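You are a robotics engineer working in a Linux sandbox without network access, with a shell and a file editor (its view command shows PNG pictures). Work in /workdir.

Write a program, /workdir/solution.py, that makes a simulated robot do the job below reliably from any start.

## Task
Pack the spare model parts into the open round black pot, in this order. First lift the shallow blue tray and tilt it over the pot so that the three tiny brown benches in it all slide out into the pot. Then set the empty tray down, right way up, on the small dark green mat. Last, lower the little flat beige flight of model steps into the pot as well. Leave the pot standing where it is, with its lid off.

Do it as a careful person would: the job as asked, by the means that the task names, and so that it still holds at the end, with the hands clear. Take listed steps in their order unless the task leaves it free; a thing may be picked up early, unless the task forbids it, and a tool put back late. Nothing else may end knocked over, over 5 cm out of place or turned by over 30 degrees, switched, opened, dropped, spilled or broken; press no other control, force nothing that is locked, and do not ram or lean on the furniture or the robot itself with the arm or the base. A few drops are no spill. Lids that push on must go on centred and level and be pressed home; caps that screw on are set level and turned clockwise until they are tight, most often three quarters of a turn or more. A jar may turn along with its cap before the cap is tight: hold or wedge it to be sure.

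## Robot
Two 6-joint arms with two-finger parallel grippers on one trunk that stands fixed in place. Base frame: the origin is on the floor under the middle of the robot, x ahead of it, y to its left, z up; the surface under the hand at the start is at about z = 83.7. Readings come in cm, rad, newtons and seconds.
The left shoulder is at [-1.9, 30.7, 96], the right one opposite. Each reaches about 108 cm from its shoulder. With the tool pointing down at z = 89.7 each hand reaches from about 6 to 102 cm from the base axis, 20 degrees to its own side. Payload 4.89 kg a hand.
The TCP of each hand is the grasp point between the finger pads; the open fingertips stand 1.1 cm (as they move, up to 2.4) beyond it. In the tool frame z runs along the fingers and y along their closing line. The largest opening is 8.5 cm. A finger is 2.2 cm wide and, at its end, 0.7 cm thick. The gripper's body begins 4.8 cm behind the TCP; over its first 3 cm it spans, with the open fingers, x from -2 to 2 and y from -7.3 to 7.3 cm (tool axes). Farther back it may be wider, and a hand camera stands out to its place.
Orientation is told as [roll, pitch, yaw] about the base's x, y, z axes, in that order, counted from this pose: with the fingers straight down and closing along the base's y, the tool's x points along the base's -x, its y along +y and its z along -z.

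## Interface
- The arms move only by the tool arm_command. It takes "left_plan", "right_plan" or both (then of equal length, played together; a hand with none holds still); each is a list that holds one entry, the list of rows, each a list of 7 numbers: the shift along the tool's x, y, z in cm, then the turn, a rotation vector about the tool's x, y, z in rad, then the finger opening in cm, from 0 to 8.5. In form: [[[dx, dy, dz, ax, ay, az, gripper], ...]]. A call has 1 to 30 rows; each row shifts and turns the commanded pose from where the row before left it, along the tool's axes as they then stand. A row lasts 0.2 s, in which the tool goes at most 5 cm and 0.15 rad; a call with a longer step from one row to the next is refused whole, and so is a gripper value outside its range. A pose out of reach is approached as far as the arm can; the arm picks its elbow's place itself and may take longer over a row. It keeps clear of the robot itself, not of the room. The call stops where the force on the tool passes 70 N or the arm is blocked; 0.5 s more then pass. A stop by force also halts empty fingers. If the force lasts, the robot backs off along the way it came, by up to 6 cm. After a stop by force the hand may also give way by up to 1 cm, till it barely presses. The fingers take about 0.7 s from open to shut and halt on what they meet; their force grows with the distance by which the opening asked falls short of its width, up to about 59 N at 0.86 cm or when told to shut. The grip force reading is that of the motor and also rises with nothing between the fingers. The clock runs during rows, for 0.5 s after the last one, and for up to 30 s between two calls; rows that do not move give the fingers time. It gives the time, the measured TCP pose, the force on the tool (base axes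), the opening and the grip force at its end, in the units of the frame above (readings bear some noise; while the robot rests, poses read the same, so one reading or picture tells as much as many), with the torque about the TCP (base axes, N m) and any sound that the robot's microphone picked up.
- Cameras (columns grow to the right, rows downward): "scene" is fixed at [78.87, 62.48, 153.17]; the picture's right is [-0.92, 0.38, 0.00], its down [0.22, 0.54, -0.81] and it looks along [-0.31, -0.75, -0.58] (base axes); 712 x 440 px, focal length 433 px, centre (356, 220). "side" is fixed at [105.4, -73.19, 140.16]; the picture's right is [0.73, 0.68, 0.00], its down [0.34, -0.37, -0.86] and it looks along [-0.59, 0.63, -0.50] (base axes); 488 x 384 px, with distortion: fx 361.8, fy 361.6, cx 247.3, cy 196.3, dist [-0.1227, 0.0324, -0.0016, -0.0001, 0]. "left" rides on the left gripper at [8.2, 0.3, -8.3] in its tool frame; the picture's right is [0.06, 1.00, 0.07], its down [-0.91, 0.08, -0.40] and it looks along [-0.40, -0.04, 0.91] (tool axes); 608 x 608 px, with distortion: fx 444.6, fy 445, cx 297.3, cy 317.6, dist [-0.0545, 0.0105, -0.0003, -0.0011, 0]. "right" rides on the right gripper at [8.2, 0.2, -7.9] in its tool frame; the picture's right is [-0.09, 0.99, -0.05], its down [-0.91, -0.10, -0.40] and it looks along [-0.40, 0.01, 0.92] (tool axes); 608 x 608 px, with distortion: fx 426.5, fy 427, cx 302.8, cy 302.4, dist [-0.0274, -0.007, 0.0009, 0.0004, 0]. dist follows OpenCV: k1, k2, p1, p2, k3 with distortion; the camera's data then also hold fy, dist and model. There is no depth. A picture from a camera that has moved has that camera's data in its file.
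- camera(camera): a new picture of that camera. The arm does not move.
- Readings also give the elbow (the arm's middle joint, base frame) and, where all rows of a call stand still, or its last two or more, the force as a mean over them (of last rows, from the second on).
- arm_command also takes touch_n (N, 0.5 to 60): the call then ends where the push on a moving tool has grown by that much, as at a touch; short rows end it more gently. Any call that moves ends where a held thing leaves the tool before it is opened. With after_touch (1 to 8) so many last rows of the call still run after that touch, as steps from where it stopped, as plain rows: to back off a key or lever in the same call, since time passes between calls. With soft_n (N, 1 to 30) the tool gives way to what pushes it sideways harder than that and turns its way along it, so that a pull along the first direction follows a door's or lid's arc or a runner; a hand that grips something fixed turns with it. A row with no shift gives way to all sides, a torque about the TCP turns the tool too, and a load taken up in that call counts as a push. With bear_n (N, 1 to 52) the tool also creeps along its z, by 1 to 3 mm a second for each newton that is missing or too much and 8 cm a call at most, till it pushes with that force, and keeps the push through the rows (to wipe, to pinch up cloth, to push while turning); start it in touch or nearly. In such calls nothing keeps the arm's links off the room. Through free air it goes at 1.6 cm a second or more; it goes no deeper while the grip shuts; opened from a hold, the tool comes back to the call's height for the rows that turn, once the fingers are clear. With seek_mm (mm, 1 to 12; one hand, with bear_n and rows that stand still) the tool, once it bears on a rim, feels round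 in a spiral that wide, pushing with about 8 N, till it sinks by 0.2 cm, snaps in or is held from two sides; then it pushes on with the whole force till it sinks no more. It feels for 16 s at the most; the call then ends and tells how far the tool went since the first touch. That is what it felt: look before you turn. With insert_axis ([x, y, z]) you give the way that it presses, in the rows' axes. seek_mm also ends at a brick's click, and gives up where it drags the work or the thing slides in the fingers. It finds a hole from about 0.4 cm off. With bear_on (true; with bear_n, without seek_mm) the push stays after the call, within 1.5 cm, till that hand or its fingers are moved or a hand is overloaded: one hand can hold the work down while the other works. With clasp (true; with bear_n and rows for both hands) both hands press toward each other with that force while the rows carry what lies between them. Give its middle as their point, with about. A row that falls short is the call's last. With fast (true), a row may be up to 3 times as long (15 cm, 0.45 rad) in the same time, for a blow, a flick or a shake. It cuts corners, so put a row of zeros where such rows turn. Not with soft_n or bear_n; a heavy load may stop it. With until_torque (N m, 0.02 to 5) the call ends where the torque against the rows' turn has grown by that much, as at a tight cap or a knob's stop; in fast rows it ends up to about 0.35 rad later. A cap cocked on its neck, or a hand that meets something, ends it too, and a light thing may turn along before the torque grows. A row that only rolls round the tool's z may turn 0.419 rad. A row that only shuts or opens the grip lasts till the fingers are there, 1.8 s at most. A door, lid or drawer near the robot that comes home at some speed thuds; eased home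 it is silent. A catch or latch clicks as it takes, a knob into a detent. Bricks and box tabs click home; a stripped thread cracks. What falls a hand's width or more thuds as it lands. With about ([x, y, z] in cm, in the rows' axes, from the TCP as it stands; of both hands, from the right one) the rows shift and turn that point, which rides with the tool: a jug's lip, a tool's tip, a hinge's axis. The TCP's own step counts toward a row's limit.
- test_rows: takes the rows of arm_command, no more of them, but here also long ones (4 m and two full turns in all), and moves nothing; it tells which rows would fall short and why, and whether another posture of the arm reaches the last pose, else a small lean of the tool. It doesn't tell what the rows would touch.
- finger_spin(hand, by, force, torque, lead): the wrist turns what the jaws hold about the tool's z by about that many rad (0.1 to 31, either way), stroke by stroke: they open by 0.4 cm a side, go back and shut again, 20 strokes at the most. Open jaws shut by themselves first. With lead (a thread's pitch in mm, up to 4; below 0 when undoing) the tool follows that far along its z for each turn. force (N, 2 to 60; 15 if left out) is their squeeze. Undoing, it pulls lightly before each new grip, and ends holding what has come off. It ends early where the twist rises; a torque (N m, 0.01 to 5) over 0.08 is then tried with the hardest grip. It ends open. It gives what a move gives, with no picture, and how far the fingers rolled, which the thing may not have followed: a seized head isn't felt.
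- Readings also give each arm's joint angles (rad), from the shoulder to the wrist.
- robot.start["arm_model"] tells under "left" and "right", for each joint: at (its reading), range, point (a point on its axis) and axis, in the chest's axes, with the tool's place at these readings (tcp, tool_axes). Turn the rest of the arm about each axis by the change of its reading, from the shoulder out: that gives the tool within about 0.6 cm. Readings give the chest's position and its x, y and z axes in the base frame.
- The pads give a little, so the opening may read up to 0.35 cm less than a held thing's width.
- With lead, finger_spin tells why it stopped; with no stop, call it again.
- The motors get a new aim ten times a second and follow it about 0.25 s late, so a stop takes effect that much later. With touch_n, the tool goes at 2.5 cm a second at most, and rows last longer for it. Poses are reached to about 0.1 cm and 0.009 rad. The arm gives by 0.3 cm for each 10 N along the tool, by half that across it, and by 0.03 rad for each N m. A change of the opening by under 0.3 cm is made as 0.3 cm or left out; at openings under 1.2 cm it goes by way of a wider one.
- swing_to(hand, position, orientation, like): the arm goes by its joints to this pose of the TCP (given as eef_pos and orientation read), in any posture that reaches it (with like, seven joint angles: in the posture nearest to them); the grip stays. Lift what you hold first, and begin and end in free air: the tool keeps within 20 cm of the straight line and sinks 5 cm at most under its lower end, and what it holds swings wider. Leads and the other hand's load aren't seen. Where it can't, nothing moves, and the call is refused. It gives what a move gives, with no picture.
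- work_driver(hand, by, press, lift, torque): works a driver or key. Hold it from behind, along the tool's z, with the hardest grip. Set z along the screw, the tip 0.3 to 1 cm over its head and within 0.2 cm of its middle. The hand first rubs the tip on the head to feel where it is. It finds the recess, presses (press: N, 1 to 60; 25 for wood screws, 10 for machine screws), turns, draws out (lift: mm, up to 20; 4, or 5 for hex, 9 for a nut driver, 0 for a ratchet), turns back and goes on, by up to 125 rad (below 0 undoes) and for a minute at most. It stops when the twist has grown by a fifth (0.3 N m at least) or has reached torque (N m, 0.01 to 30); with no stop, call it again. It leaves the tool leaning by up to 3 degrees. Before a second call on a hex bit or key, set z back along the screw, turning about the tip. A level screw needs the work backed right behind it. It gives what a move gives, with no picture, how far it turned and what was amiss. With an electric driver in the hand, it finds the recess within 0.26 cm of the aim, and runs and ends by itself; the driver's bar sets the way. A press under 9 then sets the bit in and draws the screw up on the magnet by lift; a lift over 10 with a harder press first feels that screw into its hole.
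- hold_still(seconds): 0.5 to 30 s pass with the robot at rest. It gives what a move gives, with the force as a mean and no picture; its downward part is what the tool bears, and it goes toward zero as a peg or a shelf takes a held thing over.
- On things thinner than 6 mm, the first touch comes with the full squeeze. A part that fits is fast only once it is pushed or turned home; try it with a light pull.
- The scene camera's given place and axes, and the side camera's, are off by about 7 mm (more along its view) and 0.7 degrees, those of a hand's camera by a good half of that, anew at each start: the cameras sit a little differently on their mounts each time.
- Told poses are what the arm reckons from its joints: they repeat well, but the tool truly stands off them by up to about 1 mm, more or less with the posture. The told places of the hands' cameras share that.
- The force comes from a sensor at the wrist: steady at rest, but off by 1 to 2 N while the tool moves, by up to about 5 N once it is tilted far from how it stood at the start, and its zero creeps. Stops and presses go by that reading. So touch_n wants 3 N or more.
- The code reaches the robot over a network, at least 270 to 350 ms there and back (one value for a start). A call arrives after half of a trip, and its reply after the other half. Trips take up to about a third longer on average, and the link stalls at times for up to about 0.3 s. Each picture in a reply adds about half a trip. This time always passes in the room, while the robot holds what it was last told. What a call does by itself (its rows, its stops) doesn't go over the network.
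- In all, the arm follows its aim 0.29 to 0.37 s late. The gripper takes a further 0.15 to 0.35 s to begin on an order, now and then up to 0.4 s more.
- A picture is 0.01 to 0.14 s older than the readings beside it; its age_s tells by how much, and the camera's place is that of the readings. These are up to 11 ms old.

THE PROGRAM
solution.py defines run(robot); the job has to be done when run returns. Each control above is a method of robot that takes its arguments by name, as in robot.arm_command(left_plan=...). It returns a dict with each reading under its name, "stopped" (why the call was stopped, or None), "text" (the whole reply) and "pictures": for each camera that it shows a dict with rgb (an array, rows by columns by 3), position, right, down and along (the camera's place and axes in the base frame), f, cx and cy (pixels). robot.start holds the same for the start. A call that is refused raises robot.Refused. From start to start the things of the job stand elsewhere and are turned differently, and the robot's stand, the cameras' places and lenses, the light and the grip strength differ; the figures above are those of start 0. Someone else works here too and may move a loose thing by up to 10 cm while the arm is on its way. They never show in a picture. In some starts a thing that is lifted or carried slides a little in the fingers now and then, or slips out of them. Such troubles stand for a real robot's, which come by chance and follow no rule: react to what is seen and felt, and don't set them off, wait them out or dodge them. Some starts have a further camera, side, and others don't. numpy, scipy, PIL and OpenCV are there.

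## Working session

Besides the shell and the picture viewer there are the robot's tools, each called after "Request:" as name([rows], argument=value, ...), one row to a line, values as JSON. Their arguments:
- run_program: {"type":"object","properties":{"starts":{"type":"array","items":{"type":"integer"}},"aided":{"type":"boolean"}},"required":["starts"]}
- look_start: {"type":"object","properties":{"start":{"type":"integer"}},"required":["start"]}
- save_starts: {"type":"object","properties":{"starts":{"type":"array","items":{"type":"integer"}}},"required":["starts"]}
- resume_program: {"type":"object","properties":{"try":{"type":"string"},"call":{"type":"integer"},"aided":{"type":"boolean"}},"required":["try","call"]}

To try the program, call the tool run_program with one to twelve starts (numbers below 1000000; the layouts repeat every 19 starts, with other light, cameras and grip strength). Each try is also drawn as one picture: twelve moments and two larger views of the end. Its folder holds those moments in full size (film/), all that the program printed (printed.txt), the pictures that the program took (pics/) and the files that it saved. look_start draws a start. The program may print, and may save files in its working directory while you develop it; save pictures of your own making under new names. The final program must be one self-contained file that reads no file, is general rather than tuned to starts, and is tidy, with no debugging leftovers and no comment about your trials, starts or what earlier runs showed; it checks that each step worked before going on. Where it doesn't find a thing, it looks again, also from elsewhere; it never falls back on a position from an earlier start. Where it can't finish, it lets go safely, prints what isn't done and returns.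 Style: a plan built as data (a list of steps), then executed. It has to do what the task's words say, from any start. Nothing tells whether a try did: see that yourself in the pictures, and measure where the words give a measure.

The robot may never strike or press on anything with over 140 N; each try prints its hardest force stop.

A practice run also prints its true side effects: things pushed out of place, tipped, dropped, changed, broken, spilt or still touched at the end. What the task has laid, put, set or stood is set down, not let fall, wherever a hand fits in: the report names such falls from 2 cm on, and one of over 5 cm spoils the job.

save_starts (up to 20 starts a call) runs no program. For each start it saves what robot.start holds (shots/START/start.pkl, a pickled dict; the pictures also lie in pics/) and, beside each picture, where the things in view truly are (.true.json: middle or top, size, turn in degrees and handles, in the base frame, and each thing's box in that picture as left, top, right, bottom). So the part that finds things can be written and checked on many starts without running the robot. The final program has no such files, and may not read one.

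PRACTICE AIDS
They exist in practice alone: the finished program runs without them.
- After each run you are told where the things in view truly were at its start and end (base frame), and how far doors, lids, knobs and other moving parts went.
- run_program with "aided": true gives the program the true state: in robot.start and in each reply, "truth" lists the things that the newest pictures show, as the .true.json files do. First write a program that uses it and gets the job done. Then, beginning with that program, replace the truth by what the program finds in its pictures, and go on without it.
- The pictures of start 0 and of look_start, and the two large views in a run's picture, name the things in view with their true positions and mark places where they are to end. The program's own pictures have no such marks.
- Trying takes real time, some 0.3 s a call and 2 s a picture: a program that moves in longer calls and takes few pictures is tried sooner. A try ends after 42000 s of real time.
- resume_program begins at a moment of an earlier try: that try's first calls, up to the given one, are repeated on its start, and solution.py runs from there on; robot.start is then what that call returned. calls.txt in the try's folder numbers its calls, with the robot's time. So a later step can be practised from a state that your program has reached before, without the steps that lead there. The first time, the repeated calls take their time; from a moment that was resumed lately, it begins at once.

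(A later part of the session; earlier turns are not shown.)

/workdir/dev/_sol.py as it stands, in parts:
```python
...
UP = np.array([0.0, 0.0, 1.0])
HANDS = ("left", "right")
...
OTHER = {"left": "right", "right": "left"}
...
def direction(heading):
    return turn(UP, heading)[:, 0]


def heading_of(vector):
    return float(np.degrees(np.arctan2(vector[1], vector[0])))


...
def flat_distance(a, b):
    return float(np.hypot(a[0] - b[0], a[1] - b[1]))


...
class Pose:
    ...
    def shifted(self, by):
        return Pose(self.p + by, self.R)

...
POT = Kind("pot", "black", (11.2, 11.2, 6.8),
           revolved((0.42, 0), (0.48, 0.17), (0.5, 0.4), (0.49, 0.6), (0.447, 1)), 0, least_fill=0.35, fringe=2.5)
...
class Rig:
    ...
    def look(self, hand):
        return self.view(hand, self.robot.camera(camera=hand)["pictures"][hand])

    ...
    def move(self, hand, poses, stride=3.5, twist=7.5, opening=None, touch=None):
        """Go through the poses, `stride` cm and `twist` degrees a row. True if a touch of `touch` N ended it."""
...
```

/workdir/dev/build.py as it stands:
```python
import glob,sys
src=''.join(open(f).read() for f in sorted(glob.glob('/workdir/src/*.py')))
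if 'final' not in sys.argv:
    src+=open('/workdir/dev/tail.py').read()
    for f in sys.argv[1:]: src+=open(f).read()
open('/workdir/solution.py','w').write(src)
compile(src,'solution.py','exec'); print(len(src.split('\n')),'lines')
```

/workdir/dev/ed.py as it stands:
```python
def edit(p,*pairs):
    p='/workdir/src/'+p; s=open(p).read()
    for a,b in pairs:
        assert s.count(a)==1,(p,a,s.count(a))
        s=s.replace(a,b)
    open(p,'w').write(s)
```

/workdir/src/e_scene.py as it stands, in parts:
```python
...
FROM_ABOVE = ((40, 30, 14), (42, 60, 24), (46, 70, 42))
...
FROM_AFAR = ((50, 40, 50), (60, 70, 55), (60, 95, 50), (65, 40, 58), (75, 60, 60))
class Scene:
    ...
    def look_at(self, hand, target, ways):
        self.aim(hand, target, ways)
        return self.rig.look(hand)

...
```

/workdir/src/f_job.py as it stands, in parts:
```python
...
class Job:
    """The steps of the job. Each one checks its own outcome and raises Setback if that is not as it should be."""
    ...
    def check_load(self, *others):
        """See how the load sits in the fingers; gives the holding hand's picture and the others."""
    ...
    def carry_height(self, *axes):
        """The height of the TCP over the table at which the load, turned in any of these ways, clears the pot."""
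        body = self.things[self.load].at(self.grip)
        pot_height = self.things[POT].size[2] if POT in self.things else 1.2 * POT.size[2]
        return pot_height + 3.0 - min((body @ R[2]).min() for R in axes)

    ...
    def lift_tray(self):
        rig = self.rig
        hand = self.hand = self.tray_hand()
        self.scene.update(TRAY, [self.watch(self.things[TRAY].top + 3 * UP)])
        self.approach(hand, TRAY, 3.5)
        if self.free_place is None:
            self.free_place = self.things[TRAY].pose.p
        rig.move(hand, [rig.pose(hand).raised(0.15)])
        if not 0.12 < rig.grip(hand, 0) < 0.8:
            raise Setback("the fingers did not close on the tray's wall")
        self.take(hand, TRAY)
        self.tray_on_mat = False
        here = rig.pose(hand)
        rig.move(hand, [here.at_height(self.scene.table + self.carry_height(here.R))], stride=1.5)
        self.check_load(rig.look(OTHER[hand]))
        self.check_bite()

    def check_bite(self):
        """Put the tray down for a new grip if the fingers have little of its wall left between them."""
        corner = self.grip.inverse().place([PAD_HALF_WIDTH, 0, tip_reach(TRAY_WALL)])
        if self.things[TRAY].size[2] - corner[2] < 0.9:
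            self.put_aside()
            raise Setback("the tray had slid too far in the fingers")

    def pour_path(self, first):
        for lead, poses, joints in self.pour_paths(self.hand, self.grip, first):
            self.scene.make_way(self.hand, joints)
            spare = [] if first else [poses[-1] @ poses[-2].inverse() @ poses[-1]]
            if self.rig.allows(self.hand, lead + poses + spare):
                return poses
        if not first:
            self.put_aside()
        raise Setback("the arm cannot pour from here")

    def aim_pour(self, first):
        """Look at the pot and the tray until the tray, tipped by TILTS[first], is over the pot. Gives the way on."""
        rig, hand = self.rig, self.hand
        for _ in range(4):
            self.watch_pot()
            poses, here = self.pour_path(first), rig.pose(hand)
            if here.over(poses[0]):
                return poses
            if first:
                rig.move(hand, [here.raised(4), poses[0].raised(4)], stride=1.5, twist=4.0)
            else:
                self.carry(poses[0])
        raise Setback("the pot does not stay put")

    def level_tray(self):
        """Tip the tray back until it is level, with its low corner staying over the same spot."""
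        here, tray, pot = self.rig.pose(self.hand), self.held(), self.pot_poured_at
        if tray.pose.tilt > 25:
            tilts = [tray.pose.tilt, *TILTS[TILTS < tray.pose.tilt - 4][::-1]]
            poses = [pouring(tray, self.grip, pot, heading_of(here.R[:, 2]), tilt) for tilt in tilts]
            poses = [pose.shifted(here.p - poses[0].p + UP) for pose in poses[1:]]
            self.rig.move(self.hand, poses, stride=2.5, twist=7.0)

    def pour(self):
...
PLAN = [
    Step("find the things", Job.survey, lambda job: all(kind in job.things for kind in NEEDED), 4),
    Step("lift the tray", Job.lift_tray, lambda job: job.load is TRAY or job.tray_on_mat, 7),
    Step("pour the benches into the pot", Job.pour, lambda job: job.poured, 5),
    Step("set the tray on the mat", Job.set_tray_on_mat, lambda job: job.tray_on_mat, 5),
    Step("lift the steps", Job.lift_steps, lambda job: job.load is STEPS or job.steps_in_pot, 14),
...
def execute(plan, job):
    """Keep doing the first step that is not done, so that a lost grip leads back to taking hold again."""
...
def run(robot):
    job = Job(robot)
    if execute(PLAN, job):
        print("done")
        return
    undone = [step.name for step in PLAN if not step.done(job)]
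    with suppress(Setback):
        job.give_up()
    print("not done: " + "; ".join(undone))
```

Request:
run_program(starts=[31,32,33,34,35,36,37,38])

```text
start 31: the program ran to its end; ended at 188 s after 98 calls; force stops 0; side effects: none; picture: runs/017_start31/film.png
truly, at the start (base frame, cm): parts tray middle [57.0, -6.6, 84.9], turned -94.0 degrees; airbrush cleaning pot middle [55.8, -25.2, 87.1], turned 61.0 degrees; model waiting bench middle [55.5, -6.5, 84.6], turned -94.0 degrees; model waiting bench middle [58.5, -6.7, 84.6], turned -94.0 degrees; model waiting bench middle [57.0, -6.6, 84.6], turned -94.0 degrees; small craft mat middle [78.5, -15.6, 83.9], turned -94.0 degrees; model entrance steps middle [66.1, 8.9, 84.2], turned 35.0 degrees; cleaning pot lid middle [57.0, -51.0, 88.3], turned -94.0 degrees
truly, at the end (base frame, cm): parts tray middle [78.7, -15.6, 85.3], turned -93.0 degrees; airbrush cleaning pot middle [55.9, -25.3, 87.1], turned 62.0 degrees; model waiting bench middle [54.3, -27.4, 84.3], turned -147.0 degrees; model waiting bench middle [54.9, -25.5, 84.4], turned -146.0 degrees; model waiting bench middle [52.4, -24.4, 84.4], turned 50.0 degrees; small craft mat middle [78.5, -15.6, 83.9], turned -94.0 degrees; model entrance steps middle [53.8, -24.1, 85.4], turned -45.0 degrees; cleaning pot lid middle [57.0, -51.0, 88.3], turned -94.0 degrees
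truly, parts that move: clip arm turns from -60 (shut) to 60 (open) degrees: -0 at the start, -0 to -0 on the way, -0 at the end; crocodile clip turns from 0 (shut) to 26 (open) degrees: -0.1 at the start, -0.1 to -0.1 on the way, -0.1 at the end; clip wing nut turns from -180 (shut) to 90 (open) degrees: 0 at the start, 0 to 0 on the way, 0 at the end; spare-clamp wing nut turns from -180 (shut) to 90 (open) degrees: 0 at the start, 0 to 0 on the way, 0 at the end; magnifier turns from -5 (shut) to 95 (open) degrees: -0.2 at the start, -0.3 to -0.2 on the way, -0.3 at the end; spare clamp pin turns from -50 (shut) to 50 (open) degrees: -0 at the start, -0 to -0 on the way, -0 at the end; pliers handle turns from 0 (shut) to 50 (open) degrees: 34 at the start, 34 to 34 on the way, 34 at the end; magnifier wing nut turns from -180 (shut) to 90 (open) degrees: 0 at the start, 0 to 0 on the way, 0 at the end
done

start 32: the program ran to its end; ended at 248 s after 133 calls; force stops 0; side effects: none; picture: runs/017_start32/film.png
truly, at the start (base frame, cm): parts tray middle [63.1, -5.0, 84.1], turned -91.0 degrees; airbrush cleaning pot middle [63.9, -24.4, 86.2], turned 83.0 degrees; model waiting bench middle [61.7, -4.9, 83.7], turned -91.0 degrees; model waiting bench middle [64.6, -5.0, 83.7], turned -91.0 degrees; model waiting bench middle [63.1, -5.0, 83.7], turned -91.0 degrees; small craft mat middle [84.8, -13.0, 83.1], turned -91.0 degrees; model entrance steps middle [53.3, 20.8, 83.4], turned 46.0 degrees; cleaning pot lid middle [64.9, -48.9, 87.4], turned -91.0 degrees
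truly, at the end (base frame, cm): parts tray middle [84.5, -13.1, 84.5], turned -91.0 degrees; airbrush cleaning pot middle [63.9, -24.5, 86.2], turned 84.0 degrees; model waiting bench middle [60.4, -28.2, 83.4], turned 160.0 degrees; model waiting bench middle [59.1, -20.9, 83.7], turned -140.0 degrees; model waiting bench middle [58.8, -25.2, 83.4], turned -26.0 degrees; small craft mat middle [84.8, -13.0, 83.1], turned -91.0 degrees; model entrance steps middle [62.5, -24.1, 83.8], turned -34.0 degrees; cleaning pot lid middle [64.9, -48.9, 87.4], turned -91.0 degrees
truly, parts that move: magnifier turns from -5 (shut) to 95 (open) degrees: -0.1 at the start, -0.1 to -0.1 on the way, -0.1 at the end; spare clamp pin turns from -50 (shut) to 50 (open) degrees: -0 at the start, -0 to -0 on the way, -0 at the end; spare-clamp wing nut turns from -180 (shut) to 90 (open) degrees: 0 at the start, 0 to 0 on the way, 0 at the end; magnifier wing nut turns from -180 (shut) to 90 (open) degrees: 0 at the start, 0 to 0 on the way, 0 at the end; pliers handle turns from 0 (shut) to 50 (open) degrees: 34 at the start, 34 to 34 on the way, 34 at the end; stand cross bar turns from -60 (shut) to 60 (open) degrees: 0 at the start, 0 to 0 on the way, 0 at the end; clip wing nut turns from -180 (shut) to 90 (open) degrees: 0 at the start, 0 to 0 on the way, 0 at the end; clip arm turns from -60 (shut) to 60 (open) degrees: -0 at the start, -0 to -0 on the way, -0 at the end
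lift the tray: it slipped out of the fingers
set the tray on the mat: the tray had slid too far in the fingers
done

start 33: the program ran to its end; ended at 203 s after 101 calls; force stops 0; side effects: none; picture: runs/017_start33/film.png
truly, at the start (base frame, cm): parts tray middle [60.5, 0.5, 82.2], turned -87.0 degrees; airbrush cleaning pot middle [63.8, -26.0, 84.4], turned -72.0 degrees; model waiting bench middle [59.0, 0.5, 81.9], turned -87.0 degrees; model waiting bench middle [61.9, 0.6, 81.9], turned -87.0 degrees; model waiting bench middle [60.5, 0.5, 81.9], turned -87.0 degrees; small craft mat middle [82.4, -5.9, 81.2], turned -87.0 degrees; model entrance steps middle [62.5, 13.8, 81.5], turned 130.0 degrees
truly, at the end (base frame, cm): parts tray middle [82.7, -5.8, 82.6], turned -87.0 degrees; airbrush cleaning pot middle [63.9, -25.9, 84.4], turned -72.0 degrees; model waiting bench middle [66.2, -27.4, 81.7], turned 113.0 degrees; model waiting bench middle [64.4, -28.9, 81.6], turned -21.0 degrees; model waiting bench middle [62.8, -26.8, 81.6], turned 50.0 degrees; small craft mat middle [82.4, -5.9, 81.2], turned -87.0 degrees; model entrance steps middle [65.3, -24.6, 82.5], turned -3.0 degrees; cleaning pot lid middle [65.2, -42.8, 85.6], turned -87.0 degrees
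truly, parts that move: magnifier turns from -5 (shut) to 95 (open) degrees: -0.3 at the start, -0.3 to -0.3 on the way, -0.3 at the end; magnifier wing nut turns from -180 (shut) to 90 (open) degrees: 0 at the start, 0 to 0 on the way, 0 at the end; spare-clamp wing nut turns from -180 (shut) to 90 (open) degrees: 0 at the start, 0 to 0 on the way, 0 at the end; spare clamp pin turns from -50 (shut) to 50 (open) degrees: -0 at the start, -0 to -0 on the way, -0 at the end; stand cross bar turns from -60 (shut) to 60 (open) degrees: 0 at the start, 0 to 0 on the way, 0 at the end; clip arm turns from -60 (shut) to 60 (open) degrees: -0 at the start, -0 to -0 on the way, -0 at the end; crocodile clip turns from 0 (shut) to 26 (open) degrees: -0 at the start, -0 to -0 on the way, -0 at the end; clip wing nut turns from -180 (shut) to 90 (open) degrees: 0 at the start, 0 to 0 on the way, 0 at the end
done

start 34: the program crashed; ended at 15 s after 12 calls; force stops 0; side effects: none; picture: runs/017_start34/film.png
truly, at the start (base frame, cm): parts tray middle [62.1, 4.3, 84.8], turned -86.0 degrees; airbrush cleaning pot middle [59.0, -22.4, 87.1], turned -72.0 degrees; model waiting bench middle [60.6, 4.2, 84.5], turned -86.0 degrees; model waiting bench middle [63.6, 4.4, 84.5], turned -86.0 degrees; model waiting bench middle [62.1, 4.3, 84.5], turned -86.0 degrees; small craft mat middle [84.8, -1.6, 83.8], turned -86.0 degrees; model entrance steps middle [58.8, 49.9, 84.1], turned 128.0 degrees
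truly, at the end (base frame, cm): parts tray middle [62.1, 4.3, 84.8], turned -86.0 degrees; airbrush cleaning pot middle [59.0, -22.4, 87.1], turned -72.0 degrees; model waiting bench middle [60.6, 4.2, 84.5], turned -86.0 degrees; model waiting bench middle [63.6, 4.4, 84.5], turned -86.0 degrees; model waiting bench middle [62.1, 4.3, 84.5], turned -86.0 degrees; small craft mat middle [84.8, -1.6, 83.8], turned -86.0 degrees; model entrance steps middle [58.8, 49.9, 84.1], turned 128.0 degrees; magnifier middle [85.2, 15.1, 89.4], turned to -0.2 degrees (shut -5.0, open 95.0); spare clamp pin middle [90.8, 24.6, 88.9], turned to -0.0 degrees (shut -50.0, open 50.0); spare-clamp wing nut middle [91.9, 24.7, 90.1], turned to 0.0 degrees (shut -180.0, open 90.0); notched model roof middle [83.1, 43.3, 84.6], turned -80.0 degrees; magnifier wing nut middle [91.2, 15.2, 92.6], turned to 0.0 degrees (shut -180.0, open 90.0); cleaning pot lid middle [68.3, -40.0, 88.2], turned -86.0 degrees; stand cross bar middle [93.6, 17.1, 91.5], turned to 0.0 degrees (shut -60.0, open 60.0); bar wing nut middle [95.0, 18.0, 91.9], turned to -0.0 degrees (shut -180.0, open 90.0); yellow strip lead middle [97.5, -3.8, 92.1]
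truly, parts that move: magnifier turns from -5 (shut) to 95 (open) degrees: -0.2 at the start, -0.2 to -0.2 on the way, -0.2 at the end; magnifier wing nut turns from -180 (shut) to 90 (open) degrees: 0 at the start, 0 to 0 on the way, 0 at the end; spare-clamp wing nut turns from -180 (shut) to 90 (open) degrees: 0 at the start, 0 to 0 on the way, 0 at the end; spare clamp pin turns from -50 (shut) to 50 (open) degrees: -0 at the start, -0 to -0 on the way, -0 at the end; stand cross bar turns from -60 (shut) to 60 (open) degrees: 0 at the start, 0 to 0 on the way, 0 at the end; clip wing nut turns from -180 (shut) to 90 (open) degrees: 0 at the start, 0 to 0 on the way, 0 at the end; clip arm turns from -60 (shut) to 60 (open) degrees: -0 at the start, -0 to -0 on the way, -0 at the end; crocodile clip turns from 0 (shut) to 26 (open) degrees: -0 at the start, -0 to -0 on the way, -0 at the end
Traceback (most recent call last):
  File "solution.py", line 1552, in run
    try: _run(rec)
         ~~~~^^^^^
  File "solution.py", line 1499, in run
    if execute(PLAN, job):
       ~~~~~~~^^^^^^^^^^^
  File "solution.py", line 1489, in execute
    step.act(job)
    ~~~~~~~~^^^^^
  File "solution.py", line 1551, in <lambda>
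    PLAN[i] = replace(st, act=(lambda st: lambda job: (_log('==', st.name), st.act(job)))(st))
                                                                            ~~~~~~^^^^^
  File "solution.py", line 1420, in survey
    self.scene.survey([hand for hand in HANDS if not (self.load and hand == self.hand)])
    ~~~~~~~~~~~~~~~~~^^^^^^^^^^^^^^^^^^^^^^^^^^^^^^^^^^^^^^^^^^^^^^^^^^^^^^^^^^^^^^^^^^^
  File "solution.py", line 1534, in g
    r = f(*a, **k); m = show(r, *a, **k)
  File "solution.py", line 929, in survey
    views += self.sweep(hands, *sweep)
             ~~~~~~~~~~^^^^^^^^^^^^^^^
  File "solution.py", line 896, in sweep
    views += [self.look_at(hand, target, [(distance, *side)]) for side in SWEEP_SIDES]
              ~~~~~~~~~~~~^^^^^^^^^^^^^^^^^^^^^^^^^^^^^^^^^^^
  File "solution.py", line 888, in look_at
    self.aim(hand, target, ways)
    ~~~~~~~~^^^^^^^^^^^^^^^^^^^^
  File "solution.py", line 874, in aim
    for distance, heading, slant in ways + FROM_AFAR:
                                    ~~~~~^~~~~~~~~~~
TypeError: can only concatenate list (not "tuple") to list

start 35: the program ran to its end; ended at 279 s after 146 calls; force stops 0; side effects: none; picture: runs/017_start35/film.png
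truly, at the start (base frame, cm): parts tray middle [62.9, -2.9, 77.9], turned -94.0 degrees; airbrush cleaning pot middle [53.6, -27.5, 79.9], turned 13.0 degrees; model waiting bench middle [61.6, -2.8, 77.6], turned -94.0 degrees; model waiting bench middle [64.3, -3.0, 77.6], turned -94.0 degrees; model waiting bench middle [62.9, -2.9, 77.6], turned -94.0 degrees; small craft mat middle [82.4, -11.2, 77.0], turned -94.0 degrees; model entrance steps middle [73.9, 3.1, 77.2], turned -17.0 degrees
truly, at the end (base frame, cm): parts tray middle [82.5, -11.1, 78.3], turned -94.0 degrees; airbrush cleaning pot middle [53.6, -27.6, 79.9], turned 13.0 degrees; model waiting bench middle [53.8, -24.0, 77.3], turned 89.0 degrees; model waiting bench middle [52.2, -28.8, 77.3], turned 88.0 degrees; model waiting bench middle [52.1, -26.8, 77.3], turned -178.0 degrees; small craft mat middle [82.4, -11.2, 77.0], turned -94.0 degrees; model entrance steps middle [52.6, -25.5, 78.3], turned -48.0 degrees; cleaning pot lid middle [62.6, -43.2, 81.0], turned -94.0 degrees
truly, parts that move: magnifier turns from -5 (shut) to 95 (open) degrees: -0.1 at the start, -0.2 to -0.1 on the way, -0.2 at the end; spare-clamp wing nut turns from -180 (shut) to 90 (open) degrees: 0 at the start, 0 to 0 on the way, 0 at the end; spare clamp pin turns from -50 (shut) to 50 (open) degrees: -0 at the start, -0 to -0 on the way, -0 at the end; pliers handle turns from 0 (shut) to 50 (open) degrees: 34 at the start, 34 to 34 on the way, 34 at the end; magnifier wing nut turns from -180 (shut) to 90 (open) degrees: 0 at the start, 0 to 0 on the way, 0 at the end; clip arm turns from -60 (shut) to 60 (open) degrees: -0 at the start, -0 to -0 on the way, -0 at the end; stand cross bar turns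 from -60 (shut) to 60 (open) degrees: 0 at the start, 0 to 0 on the way, 0 at the end; bar wing nut turns from -180 (shut) to 90 (open) degrees: 0 at the start, 0 to 0 on the way, 0 at the end
set the tray on the mat: the tray had slid too far in the fingers
lift the tray: it slipped out of the fingers
lift the tray: it slipped out of the fingers
done

start 36: the program ran to its end; ended at 197 s after 98 calls; force stops 0; side effects: none; picture: runs/017_start36/film.png
truly, at the start (base frame, cm): parts tray middle [59.1, 4.6, 78.8], turned -88.0 degrees; airbrush cleaning pot middle [63.5, -16.6, 80.7], turned 128.0 degrees; model waiting bench middle [57.8, 4.5, 78.5], turned -88.0 degrees; model waiting bench middle [60.4, 4.6, 78.5], turned -88.0 degrees; model waiting bench middle [59.1, 4.6, 78.5], turned -88.0 degrees; small craft mat middle [78.9, -1.4, 77.9], turned -88.0 degrees; model entrance steps middle [59.2, 32.3, 78.1], turned 101.0 degrees; cleaning pot lid middle [63.1, -34.8, 81.8], turned -88.0 degrees
truly, at the end (base frame, cm): parts tray middle [79.2, -1.2, 79.1], turned -87.0 degrees; airbrush cleaning pot middle [63.6, -16.6, 80.7], turned 128.0 degrees; model waiting bench middle [61.5, -17.5, 78.2], turned -63.0 degrees; model waiting bench middle [59.9, -19.5, 78.2], turned 49.0 degrees; model waiting bench middle [59.5, -17.9, 78.2], turned 22.0 degrees; small craft mat middle [78.9, -1.4, 77.9], turned -88.0 degrees; model entrance steps middle [62.5, -17.2, 79.2], turned 142.0 degrees; cleaning pot lid middle [63.1, -34.8, 81.8], turned -88.0 degrees
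truly, parts that move: magnifier turns from -5 (shut) to 95 (open) degrees: -0.2 at the start, -0.4 to -0.2 on the way, -0.4 at the end; magnifier wing nut turns from -180 (shut) to 90 (open) degrees: 0 at the start, 0 to 0 on the way, 0 at the end; spare-clamp wing nut turns from -180 (shut) to 90 (open) degrees: 0 at the start, 0 to 0 on the way, 0 at the end; spare clamp pin turns from -50 (shut) to 50 (open) degrees: -0 at the start, -0 to -0 on the way, -0 at the end; stand cross bar turns from -60 (shut) to 60 (open) degrees: 0 at the start, 0 to 0 on the way, 0 at the end; clip arm turns from -60 (shut) to 60 (open) degrees: -0 at the start, -0 to -0 on the way, -0 at the end; clip wing nut turns from -180 (shut) to 90 (open) degrees: 0 at the start, 0 to 0 on the way, 0 at the end; crocodile clip turns from 0 (shut) to 26 (open) degrees: -0.1 at the start, -0.1 to -0.1 on the way, -0.1 at the end
done

start 37: the program ran to its end; ended at 185 s after 99 calls; force stops 0; side effects: none; picture: runs/017_start37/film.png
truly, at the start (base frame, cm): parts tray middle [63.8, -4.2, 80.3], turned -89.0 degrees; airbrush cleaning pot middle [64.8, -20.8, 82.3], turned 47.0 degrees; model waiting bench middle [62.4, -4.2, 80.0], turned -89.0 degrees; model waiting bench middle [65.1, -4.1, 80.0], turned -89.0 degrees; model waiting bench middle [63.8, -4.2, 80.0], turned -89.0 degrees; small craft mat middle [83.8, -10.9, 79.4], turned -89.0 degrees; model entrance steps middle [70.9, 8.0, 79.7], turned 104.0 degrees; cleaning pot lid middle [66.6, -44.3, 83.4], turned -89.0 degrees
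truly, at the end (base frame, cm): parts tray middle [83.9, -10.9, 80.7], turned -89.0 degrees; airbrush cleaning pot middle [64.7, -20.7, 82.3], turned 48.0 degrees; model waiting bench middle [67.0, -19.2, 79.8], turned -81.0 degrees; model waiting bench middle [61.6, -22.1, 80.0], turned -140.0 degrees; model waiting bench middle [60.8, -17.0, 79.7], turned -126.0 degrees; small craft mat middle [83.8, -10.9, 79.4], turned -89.0 degrees; model entrance steps middle [63.3, -19.1, 80.5], turned -46.0 degrees; cleaning pot lid middle [66.6, -44.3, 83.4], turned -89.0 degrees
truly, parts that move: magnifier turns from -5 (shut) to 95 (open) degrees: -0.2 at the start, -0.3 to -0.2 on the way, -0.3 at the end; spare-clamp wing nut turns from -180 (shut) to 90 (open) degrees: 0 at the start, 0 to 0 on the way, 0 at the end; spare clamp pin turns from -50 (shut) to 50 (open) degrees: -0 at the start, -0 to -0 on the way, -0 at the end; magnifier wing nut turns from -180 (shut) to 90 (open) degrees: 0 at the start, 0 to 0 on the way, 0 at the end; pliers handle turns from 0 (shut) to 50 (open) degrees: 34 at the start, 34 to 34 on the way, 34 at the end; stand cross bar turns from -60 (shut) to 60 (open) degrees: 0 at the start, 0 to 0 on the way, 0 at the end; bar wing nut turns from -180 (shut) to 90 (open) degrees: 0 at the start, 0 to 0 on the way, 0 at the end; clip arm turns from -60 (shut) to 60 (open) degrees: -0 at the start, -0 to -0 on the way, -0 at the end
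done

start 38: the program ran to its end; ended at 185 s after 98 calls; force stops 0; side effects: none; picture: runs/017_start38/film.png
truly, at the start (base frame, cm): parts tray middle [59.6, -10.3, 85.0], turned -96.0 degrees; airbrush cleaning pot middle [57.3, -31.3, 87.1], turned -55.0 degrees; model waiting bench middle [58.2, -10.2, 84.7], turned -96.0 degrees; model waiting bench middle [61.1, -10.5, 84.7], turned -96.0 degrees; model waiting bench middle [59.6, -10.3, 84.7], turned -96.0 degrees; small craft mat middle [80.2, -19.9, 84.0], turned -96.0 degrees; model entrance steps middle [60.0, 21.0, 84.3], turned -137.0 degrees
truly, at the end (base frame, cm): parts tray middle [79.9, -19.9, 85.4], turned -96.0 degrees; airbrush cleaning pot middle [57.3, -31.3, 87.1], turned -54.0 degrees; model waiting bench middle [60.6, -27.7, 84.3], turned -170.0 degrees; model waiting bench middle [56.6, -33.1, 84.5], turned 149.0 degrees; model waiting bench middle [56.8, -27.4, 84.3], turned -12.0 degrees; small craft mat middle [80.2, -19.9, 84.0], turned -96.0 degrees; model entrance steps middle [58.5, -29.8, 85.3], turned 134.0 degrees; cleaning pot lid middle [57.8, -53.5, 88.3], turned -96.0 degrees
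truly, parts that move: clip arm turns from -60 (shut) to 60 (open) degrees: -0 at the start, -0 to -0 on the way, -0 at the end; crocodile clip turns from 0 (shut) to 26 (open) degrees: -0.1 at the start, -0.1 to -0.1 on the way, -0.1 at the end; clip wing nut turns from -180 (shut) to 90 (open) degrees: 0 at the start, 0 to 0 on the way, 0 at the end; magnifier turns from -5 (shut) to 95 (open) degrees: -0.2 at the start, -0.4 to -0.2 on the way, -0.4 at the end; magnifier wing nut turns from -180 (shut) to 90 (open) degrees: 0 at the start, 0 to 0 on the way, 0 at the end; pliers handle turns from 0 (shut) to 50 (open) degrees: 34 at the start, 34 to 34 on the way, 34 at the end; spare clamp pin turns from -50 (shut) to 50 (open) degrees: -0 at the start, -0 to -0 on the way, -0 at the end; spare-clamp wing nut turns from -180 (shut) to 90 (open) degrees: 0 at the start, 0 to 0 on the way, 0 at the end
done
```

```bash
cd /workdir; for s in 32 35; do echo --- $s; sed -n '/== lift the tray/,/== lift the steps/p' runs/017_start$s/log.txt | grep -E "held|PRINT|==|left the|update True tray" | cut -c1-125; done
```

```text
--- 32
== lift the tray
 update True tray p[63.23 -5.09 84.02] yaw -91.0 tilt 0.0 size[13.6   9.48  2.61] sup 0.99 fill 0.93 seen 1.00
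 update True tray p[63.13 -4.99 84.02] yaw -91.2 tilt 0.0 size[13.6   9.48  2.61] sup 0.99 fill 0.92 seen 1.00
 update True tray p[63.21 -5.06 84.02] yaw -90.8 tilt 0.0 size[13.6   9.48  2.61] sup 0.95 fill 0.93 seen 1.41
   [25] t45 left 7 [61.38  1.62 93.  ] [ -0. -46.  -1.] F [ 3.7 -1.5 -1.8] gap 0.0 ft hand): the held thing left the tool; th
PRINT lift the tray: it slipped out of the fingers
== lift the tray
 update True tray p[63.31 -4.94 84.02] yaw -89.6 tilt 0.0 size[13.6   9.48  2.61] sup 0.99 fill 0.93 seen 1.00
 update True tray p[63.21 -4.84 84.02] yaw -89.7 tilt 0.0 size[13.6   9.48  2.61] sup 0.99 fill 0.93 seen 1.00
 update True tray p[63.29 -4.9  84.02] yaw -89.5 tilt 0.0 size[13.6   9.48  2.61] sup 0.95 fill 0.94 seen 1.41
 held moved [-0.07  0.   -0.32] 1.1deg tray p[63.21 -4.88 93.71] yaw -89.6 tilt 1.2 size[13.6   9.48  2.61] sup 0.98 fill 0.9
== pour the benches into the pot
 held moved [-0.02  0.   -0.03] 0.1deg tray p[63.17 -4.89 93.69] yaw -89.6 tilt 1.4 size[13.6   9.48  2.61] sup 0.97 fill 0.9
 held moved [ 0.06 -0.05  0.03] 0.5deg tray p[ 62.66 -15.66  94.29] yaw -127.4 tilt 0.7 size[13.6   9.48  2.61] sup 0.94 fill
 held moved [ 0.5  -0.07 -0.23] 0.4deg tray p[ 66.6  -23.34  97.67] yaw 123.0 tilt 75.3 size[13.6   9.48  2.61] sup 0.97 fill
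 held moved [ 0.46 -0.36 -0.53] 0.6deg tray p[ 62.95 -15.89  92.74] yaw -127.6 tilt 0.8 size[13.6   9.48  2.61] sup 0.93 fill
== set the tray on the mat
PRINT set the tray on the mat: the tray had slid too far in the fingers
== lift the tray
 update True tray p[63.23 -5.09 84.02] yaw -89.1 tilt 0.0 size[13.6   9.48  2.61] sup 0.99 fill 1.00 seen 1.00
 update True tray p[63.1  -5.02 84.02] yaw -89.3 tilt 0.0 size[13.6   9.48  2.61] sup 0.99 fill 1.00 seen 1.00
 update True tray p[63.2  -5.07 84.02] yaw -88.8 tilt 0.0 size[13.6   9.48  2.61] sup 0.96 fill 1.00 seen 1.43
 held moved [ 0.04  0.   -0.01] 0.6deg tray p[63.22 -5.03 93.99] yaw -88.8 tilt 0.6 size[13.6   9.48  2.61] sup 0.98 fill 1.0
== set the tray on the mat
 held moved [-0.01  0.   -0.06] 0.8deg tray p[ 77.53 -12.99  94.14] yaw -91.2 tilt 0.6 size[13.6   9.48  2.61] sup 0.92 fill 
 update True tray p[ 84.58 -13.13  84.42] yaw -90.8 tilt 0.0 size[13.6   9.48  2.61] sup 0.98 fill 0.97 seen 2.00
== lift the steps
--- 35
== lift the tray
 update True tray p[62.95 -2.84 77.89] yaw -93.9 tilt 0.0 size[12.45  8.63  2.32] sup 0.99 fill 0.93 seen 1.00
 update True tray p[63.01 -2.96 77.89] yaw -93.8 tilt 0.0 size[12.45  8.63  2.32] sup 0.99 fill 0.91 seen 1.00
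 update True tray p[62.94 -2.85 77.89] yaw -93.9 tilt 0.0 size[12.45  8.63  2.32] sup 0.93 fill 0.91 seen 1.44
 held moved [ 0.01 -0.    0.07] 0.1deg tray p[62.97 -2.86 87.36] yaw -93.9 tilt 0.2 size[12.45  8.63  2.32] sup 0.97 fill 0.9
== pour the benches into the pot
 held moved [ 0.01 -0.   -0.06] 0.4deg tray p[62.99 -2.88 87.33] yaw -93.9 tilt 0.5 size[12.45  8.63  2.32] sup 0.97 fill 0.9
 held moved [-0.02  0.02  0.02] 0.0deg tray p[ 54.44 -17.82  87.24] yaw -132.7 tilt 0.1 size[12.45  8.63  2.32] sup 0.93 fill
 held moved [ 0.37  0.03 -0.1 ] 1.7deg tray p[ 57.44 -25.01  90.53] yaw 117.1 tilt 75.8 size[12.45  8.63  2.32] sup 0.90 fill
 held moved [ 0.13 -0.13 -0.75] 2.4deg tray p[ 54.52 -17.92  85.93] yaw -133.1 tilt 2.0 size[12.45  8.63  2.32] sup 0.90 fill
== set the tray on the mat
PRINT set the tray on the mat: the tray had slid too far in the fingers
== lift the tray
 update True tray p[62.99 -2.74 77.89] yaw -89.9 tilt 0.0 size[12.45  8.63  2.32] sup 0.99 fill 1.00 seen 1.00
 update True tray p[63.01 -2.87 77.89] yaw -89.8 tilt 0.0 size[12.45  8.63  2.32] sup 0.99 fill 1.00 seen 1.00
 update True tray p[62.98 -2.77 77.89] yaw -89.7 tilt 0.0 size[12.45  8.63  2.32] sup 0.94 fill 1.00 seen 1.44
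   [69] t134 left 7 [61.18  3.35 86.33] [  1. -46.   0.] F [-1.  -1.9 -1.2] gap 0.0 ft hand): the held thing left the tool; t
PRINT lift the tray: it slipped out of the fingers
== lift the tray
 update True tray p[63.07 -2.46 77.89] yaw -88.6 tilt 0.0 size[12.45  8.63  2.32] sup 0.99 fill 1.00 seen 1.00
 update True tray p[63.11 -2.6  77.89] yaw -88.7 tilt 0.0 size[12.45  8.63  2.32] sup 0.99 fill 1.00 seen 1.00
 update True tray p[63.07 -2.49 77.89] yaw -88.5 tilt 0.0 size[12.45  8.63  2.32] sup 0.96 fill 1.00 seen 1.44
   [82] t158 left 7 [61.15  3.55 86.35] [  0. -46.   1.] F [-0.6 -2.1 -1.5] gap 0.0 ft hand): the held thing left the tool; t
PRINT lift the tray: it slipped out of the fingers
== lift the tray
 update True tray p[63.2  -2.23 77.89] yaw -87.4 tilt 0.0 size[12.45  8.63  2.32] sup 0.99 fill 1.00 seen 1.00
 update True tray p[63.23 -2.37 77.89] yaw -87.4 tilt 0.0 size[12.45  8.63  2.32] sup 0.99 fill 1.00 seen 1.00
 update True tray p[63.2  -2.25 77.89] yaw -87.1 tilt 0.0 size[12.45  8.63  2.32] sup 0.94 fill 1.00 seen 1.43
 held moved [0.01 0.   0.03] 0.3deg tray p[63.21 -2.27 87.22] yaw -87.0 tilt 0.4 size[12.45  8.63  2.32] sup 0.97 fill 0.99 s
== set the tray on the mat
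 held moved [ 0.01 -0.   -0.06] 0.0deg tray p[ 75.63 -11.27  87.32] yaw -94.1 tilt 0.3 size[12.45  8.63  2.32] sup 0.92 fill 
 update True tray p[ 82.55 -11.12  78.29] yaw -93.8 tilt 0.0 size[12.45  8.63  2.32] sup 0.96 fill 0.99 seen 2.00
== lift the steps
```

```bash
cd /workdir/dev && python3 - <<'E'
from ed import edit
edit('e_scene.py',("in ways + FROM_AFAR:","in (*ways, *FROM_AFAR):"))
edit('f_job.py',
("return pot_height + 3.0 - min","return pot_height + 2.4 - min"),
('''        self.check_load(rig.look(OTHER[hand]))
        self.check_bite()

    def check_bite(self):
        """Put the tray down for a new grip if the fingers have little of its wall left between them."""
''','''        self.check_load(rig.look(OTHER[hand]))

    def check_bite(self, least):
        """Put the tray down for a new grip if the fingers have too little of its wall left between them."""
'''),
("corner[2] < 0.9:","corner[2] < least:"),
("        self.check_bite()\n","        self.check_bite(0.9)\n"),
('''            poses, here = self.pour_path(first), rig.pose(hand)
''','''            if not first:
                self.check_bite(1.2)
            poses, here = self.pour_path(first), rig.pose(hand)
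'''),
('''        """Tip the tray back until it is level, with its low corner staying over the same spot."""
''','''        """Tip the tray back until it is level, drawing it away from the pot once nothing can fall out of it."""
'''),
('''            poses = [pose.shifted(here.p - poses[0].p + UP) for pose in poses[1:]]
            self.rig.move(self.hand, poses, stride=2.5, twist=7.0)
''','''            away = direction(heading_of((poses[-1] @ self.grip).p - pot.middle))
            poses = [pose.shifted(here.p - poses[0].p + UP + np.interp(tilt, (45, 85), (7, 0)) * away)
                     for tilt, pose in zip(tilts, poses)]
            self.rig.move(self.hand, poses[1:], stride=3.5, twist=8.0)
'''),
('''    job = Job(robot)
    if execute(PLAN, job):
        print("done")
        return
    undone = [step.name for step in PLAN if not step.done(job)]
''','''    job = Job(robot)
    if execute(PLAN, job):
        print("done")
        return
    undone = [step.name for step in PLAN if not step.done(job)]
'''))
E
cat > x_miss.py <<'E'

_pouring = pouring
def pouring(tray, grip, pot, heading, tilt):
    p = _pouring(tray, grip, pot, heading, tilt)
    return p.shifted(np.array([0, 4.6, 1.0])) if _MISS[0] else p
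_MISS=[True]
_set = Job.set_tray_on_mat
def _set2(job):
    _MISS[0]=False; _set(job)
    for hand in HANDS:
        job.scene.look_at(hand, (job.things[POT].pose.p+job.free_place)/2 if hand=='left' else job.things[POT].pose.p, FROM_ABOVE)
PLAN[3]=replace(PLAN[3],act=_set2)
del PLAN[4:]
E
cd ..; python3 dev/build.py dev/x_miss.py
```

```text
1573 lines
```

Request:
run_program(starts=[34,29], aided=true)

```text
start 34: the program ran to its end; ended at 120 s after 68 calls; force stops 0; side effects: none; picture: runs/018_start34/film.png
truly, at the start (base frame, cm): parts tray middle [62.1, 4.3, 84.8], turned -86.0 degrees; airbrush cleaning pot middle [59.0, -22.4, 87.1], turned -72.0 degrees; model waiting bench middle [60.6, 4.2, 84.5], turned -86.0 degrees; model waiting bench middle [63.6, 4.4, 84.5], turned -86.0 degrees; model waiting bench middle [62.1, 4.3, 84.5], turned -86.0 degrees; small craft mat middle [84.8, -1.6, 83.8], turned -86.0 degrees; model entrance steps middle [58.8, 49.9, 84.1], turned 128.0 degrees
truly, at the end (base frame, cm): parts tray middle [84.9, -1.5, 85.2], turned -85.0 degrees; airbrush cleaning pot middle [59.0, -22.4, 87.1], turned -72.0 degrees; model waiting bench middle [63.4, -23.1, 84.3], turned 130.0 degrees; model waiting bench middle [60.5, -21.2, 84.7], turned -177.0 degrees; model waiting bench middle [60.1, -21.0, 84.3], turned -136.0 degrees; small craft mat middle [84.8, -1.6, 83.8], turned -86.0 degrees; model entrance steps middle [58.8, 49.9, 84.1], turned 128.0 degrees; cleaning pot lid middle [68.3, -40.0, 88.2], turned -86.0 degrees; magnifier middle [85.2, 15.1, 89.3], turned to -0.3 degrees (shut -5.0, open 95.0); wired light strip middle [97.1, 9.0, 99.0], turned -92.0 degrees; clip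 arm middle [95.7, 9.8, 96.3], turned to -0.0 degrees (shut -60.0, open 60.0); yellow strip lead middle [97.5, -3.8, 92.1]; clip wing nut middle [93.8, 10.7, 93.5], turned to 0.0 degrees (shut -180.0, open 90.0); crocodile clip middle [96.8, 9.5, 97.0], turned to -0.0 degrees (shut 0.0, open 26.0); magnifier wing nut middle [91.2, 15.2, 92.6], turned to 0.0 degrees (shut -180.0, open 90.0); pliers handle middle [95.3, -10.6, 86.4], turned to 34.0 degrees (shut 0.0, open 50.0)
truly, parts that move: magnifier turns from -5 (shut) to 95 (open) degrees: -0.2 at the start, -0.3 to -0.2 on the way, -0.3 at the end; magnifier wing nut turns from -180 (shut) to 90 (open) degrees: 0 at the start, 0 to 0 on the way, 0 at the end; spare-clamp wing nut turns from -180 (shut) to 90 (open) degrees: 0 at the start, 0 to 0 on the way, 0 at the end; spare clamp pin turns from -50 (shut) to 50 (open) degrees: -0 at the start, -0 to -0 on the way, -0 at the end; stand cross bar turns from -60 (shut) to 60 (open) degrees: 0 at the start, 0 to 0 on the way, 0 at the end; clip wing nut turns from -180 (shut) to 90 (open) degrees: 0 at the start, 0 to 0 on the way, 0 at the end; clip arm turns from -60 (shut) to 60 (open) degrees: -0 at the start, -0 to -0 on the way, -0 at the end; crocodile clip turns from 0 (shut) to 26 (open) degrees: -0 at the start, -0 to -0 on the way, -0 at the end
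done

start 29: the program ran to its end; ended at 122 s after 68 calls; force stops 0; side effects: none; picture: runs/018_start29/film.png
truly, at the start (base frame, cm): parts tray middle [61.2, 4.3, 88.0], turned -87.0 degrees; airbrush cleaning pot middle [64.4, -13.9, 90.3], turned -135.0 degrees; model waiting bench middle [59.7, 4.2, 87.7], turned -87.0 degrees; model waiting bench middle [62.7, 4.4, 87.7], turned -87.0 degrees; model waiting bench middle [61.2, 4.3, 87.7], turned -87.0 degrees; small craft mat middle [84.1, -2.1, 87.0], turned -87.0 degrees; model entrance steps middle [73.8, 20.8, 87.3], turned -161.0 degrees
truly, at the end (base frame, cm): parts tray middle [83.9, -2.4, 88.6], turned -86.0 degrees; airbrush cleaning pot middle [64.4, -13.9, 90.3], turned -135.0 degrees; model waiting bench middle [67.1, -17.2, 87.4], turned 110.0 degrees; model waiting bench middle [68.6, -16.0, 87.5], turned 99.0 degrees; model waiting bench middle [69.3, -13.6, 87.4], turned -42.0 degrees; small craft mat middle [84.1, -2.1, 87.0], turned -87.0 degrees; model entrance steps middle [73.8, 20.8, 87.3], turned -161.0 degrees; cleaning pot lid middle [66.7, -40.8, 91.5], turned -87.0 degrees; magnifier middle [84.8, 14.8, 92.7], turned to -0.4 degrees (shut -5.0, open 95.0); wired light strip middle [96.7, 8.4, 102.6], turned -93.0 degrees; clip arm middle [95.3, 9.2, 99.8], turned to -0.0 degrees (shut -60.0, open 60.0); clip wing nut middle [93.4, 10.2, 97.0], turned to -0.0 degrees (shut -180.0, open 90.0); magnifier wing nut middle [90.8, 14.8, 96.0], turned to 0.0 degrees (shut -180.0, open 90.0); crocodile clip middle [96.4, 8.9, 100.5], turned to -0.1 degrees (shut 0.0, open 26.0); yellow strip lead middle [96.8, -4.6, 95.5]; blue strip lead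 middle [94.5, 1.7, 91.7]
truly, parts that move: magnifier turns from -5 (shut) to 95 (open) degrees: -0.2 at the start, -0.4 to -0.2 on the way, -0.4 at the end; magnifier wing nut turns from -180 (shut) to 90 (open) degrees: 0 at the start, 0 to 0 on the way, 0 at the end; spare clamp pin turns from -50 (shut) to 50 (open) degrees: -0 at the start, -0 to -0 on the way, -0 at the end; spare-clamp wing nut turns from -180 (shut) to 90 (open) degrees: 0 at the start, 0 to 0 on the way, 0 at the end; stand cross bar turns from -60 (shut) to 60 (open) degrees: 0 at the start, 0 to 0 on the way, 0 at the end; clip wing nut turns from -180 (shut) to 90 (open) degrees: -0 at the start, -0 to -0 on the way, -0 at the end; bar wing nut turns from -180 (shut) to 90 (open) degrees: 0 at the start, 0 to 0 on the way, 0 at the end; clip arm turns from -60 (shut) to 60 (open) degrees: -0 at the start, -0 to -0 on the way, -0 at the end
done
```

```bash
cd /workdir && for r in 013_start29 018_start29; do sed -n '/== pour/,/== set/p' runs/$r/log.txt | grep -E "\] t.* left" | cut -c1-110; done; grep -E "table|steps" runs/018_start34/log.txt | cut -c1-140; sed -i 's/np.array(\[0, 4.6, 1.0\])/np.array([0, 7.5, 1.0])/' dev/x_miss.py; python3 dev/build.py dev/x_miss.py
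```

```text
   [33] t56 left 10 [67.77  0.17 99.98] [  0. -47. -32.] F [ 2.6 -1.2  0.1] gap 0.31  
   [37] t64 left 30 [ 74.11 -12.32 108.35] [  49.   -7. -116.] F [ 3.4 -1.5 -0.3] gap 0.31  
   [38] t67 left 7 [ 70.76 -15.88 109.28] [  57.    9. -128.] F [ 4.1 -1.2 -0.1] gap 0.31  
   [42] t74 left 23 [ 57.99 -21.69 104.08] [  86.   61. -125.] F [ 6.9 -2.9  1.2] gap 0.31  
   [43] t75 left 3 [ 58.   -21.69 104.09] [  86.   61. -125.] F [ 6.6 -2.9  1.4] gap 0.31  
   [44] t82 left 30 [ 71.53  -1.34 102.55] [ 17. -38. -58.] F [ 2.6 -1.2  0.1] gap 0.31  
   [45] t84 left 4 [67.75  0.29 99.23] [  0. -47. -32.] F [ 2.6 -1.4  0.6] gap 0.31  
   [33] t56 left 10 [67.75  4.73 99.42] [  0. -47. -32.] F [ 2.7 -1.  -0.3] gap 0.31  
   [37] t65 left 30 [ 73.57  -8.11 109.52] [  51.   -5. -118.] F [ 3.8 -1.4 -0.2] gap 0.31  
   [38] t67 left 6 [ 70.66 -11.25 110.21] [  57.    9. -128.] F [ 4.2 -1.3  0.2] gap 0.31  
   [42] t74 left 23 [ 57.99 -17.14 105.21] [  86.   60. -125.] F [ 6.4 -2.6  1.4] gap 0.31  ['heard: thud, thu
   [43] t75 left 3 [ 58.02 -17.13 105.2 ] [  86.   60. -125.] F [ 6.4 -2.4  1.2] gap 0.31  
   [44] t82 left 30 [ 68.54  11.51 101.04] [  6. -45. -39.] F [ 3.  -1.2  0.3] gap 0.31  
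   [45] t84 left 1 [ 67.59  11.74 100.27] [  1. -47. -32.] F [ 2.9 -1.4  0.5] gap 0.31  
 table 83.50
  steps p[58.75 50.07 84.14] yaw -51.9 tilt 0.0 size[7.16 4.34 1.27] sup 0.98 fill 1.00 seen 2.61
1573 lines
```

```bash
cd /workdir && python3 - <<'E'
s=open('dev/x_miss.py').read()
s=s.replace("np.array([0, 7.5, 1.0])","np.array(min([((65.9,-15.4),[0,7.5,1.]),((60.9,-21.8),[0,-3,1.]),((58.7,-10.9),[3.5,0,1.]),((52.4,-14),[-3.5,0,1.])],key=lambda e:flat_distance(e[0],pot.middle))[1])")
open('dev/x_miss.py','w').write(s)
E
python3 dev/build.py dev/x_miss.py
```

```text
1573 lines
```

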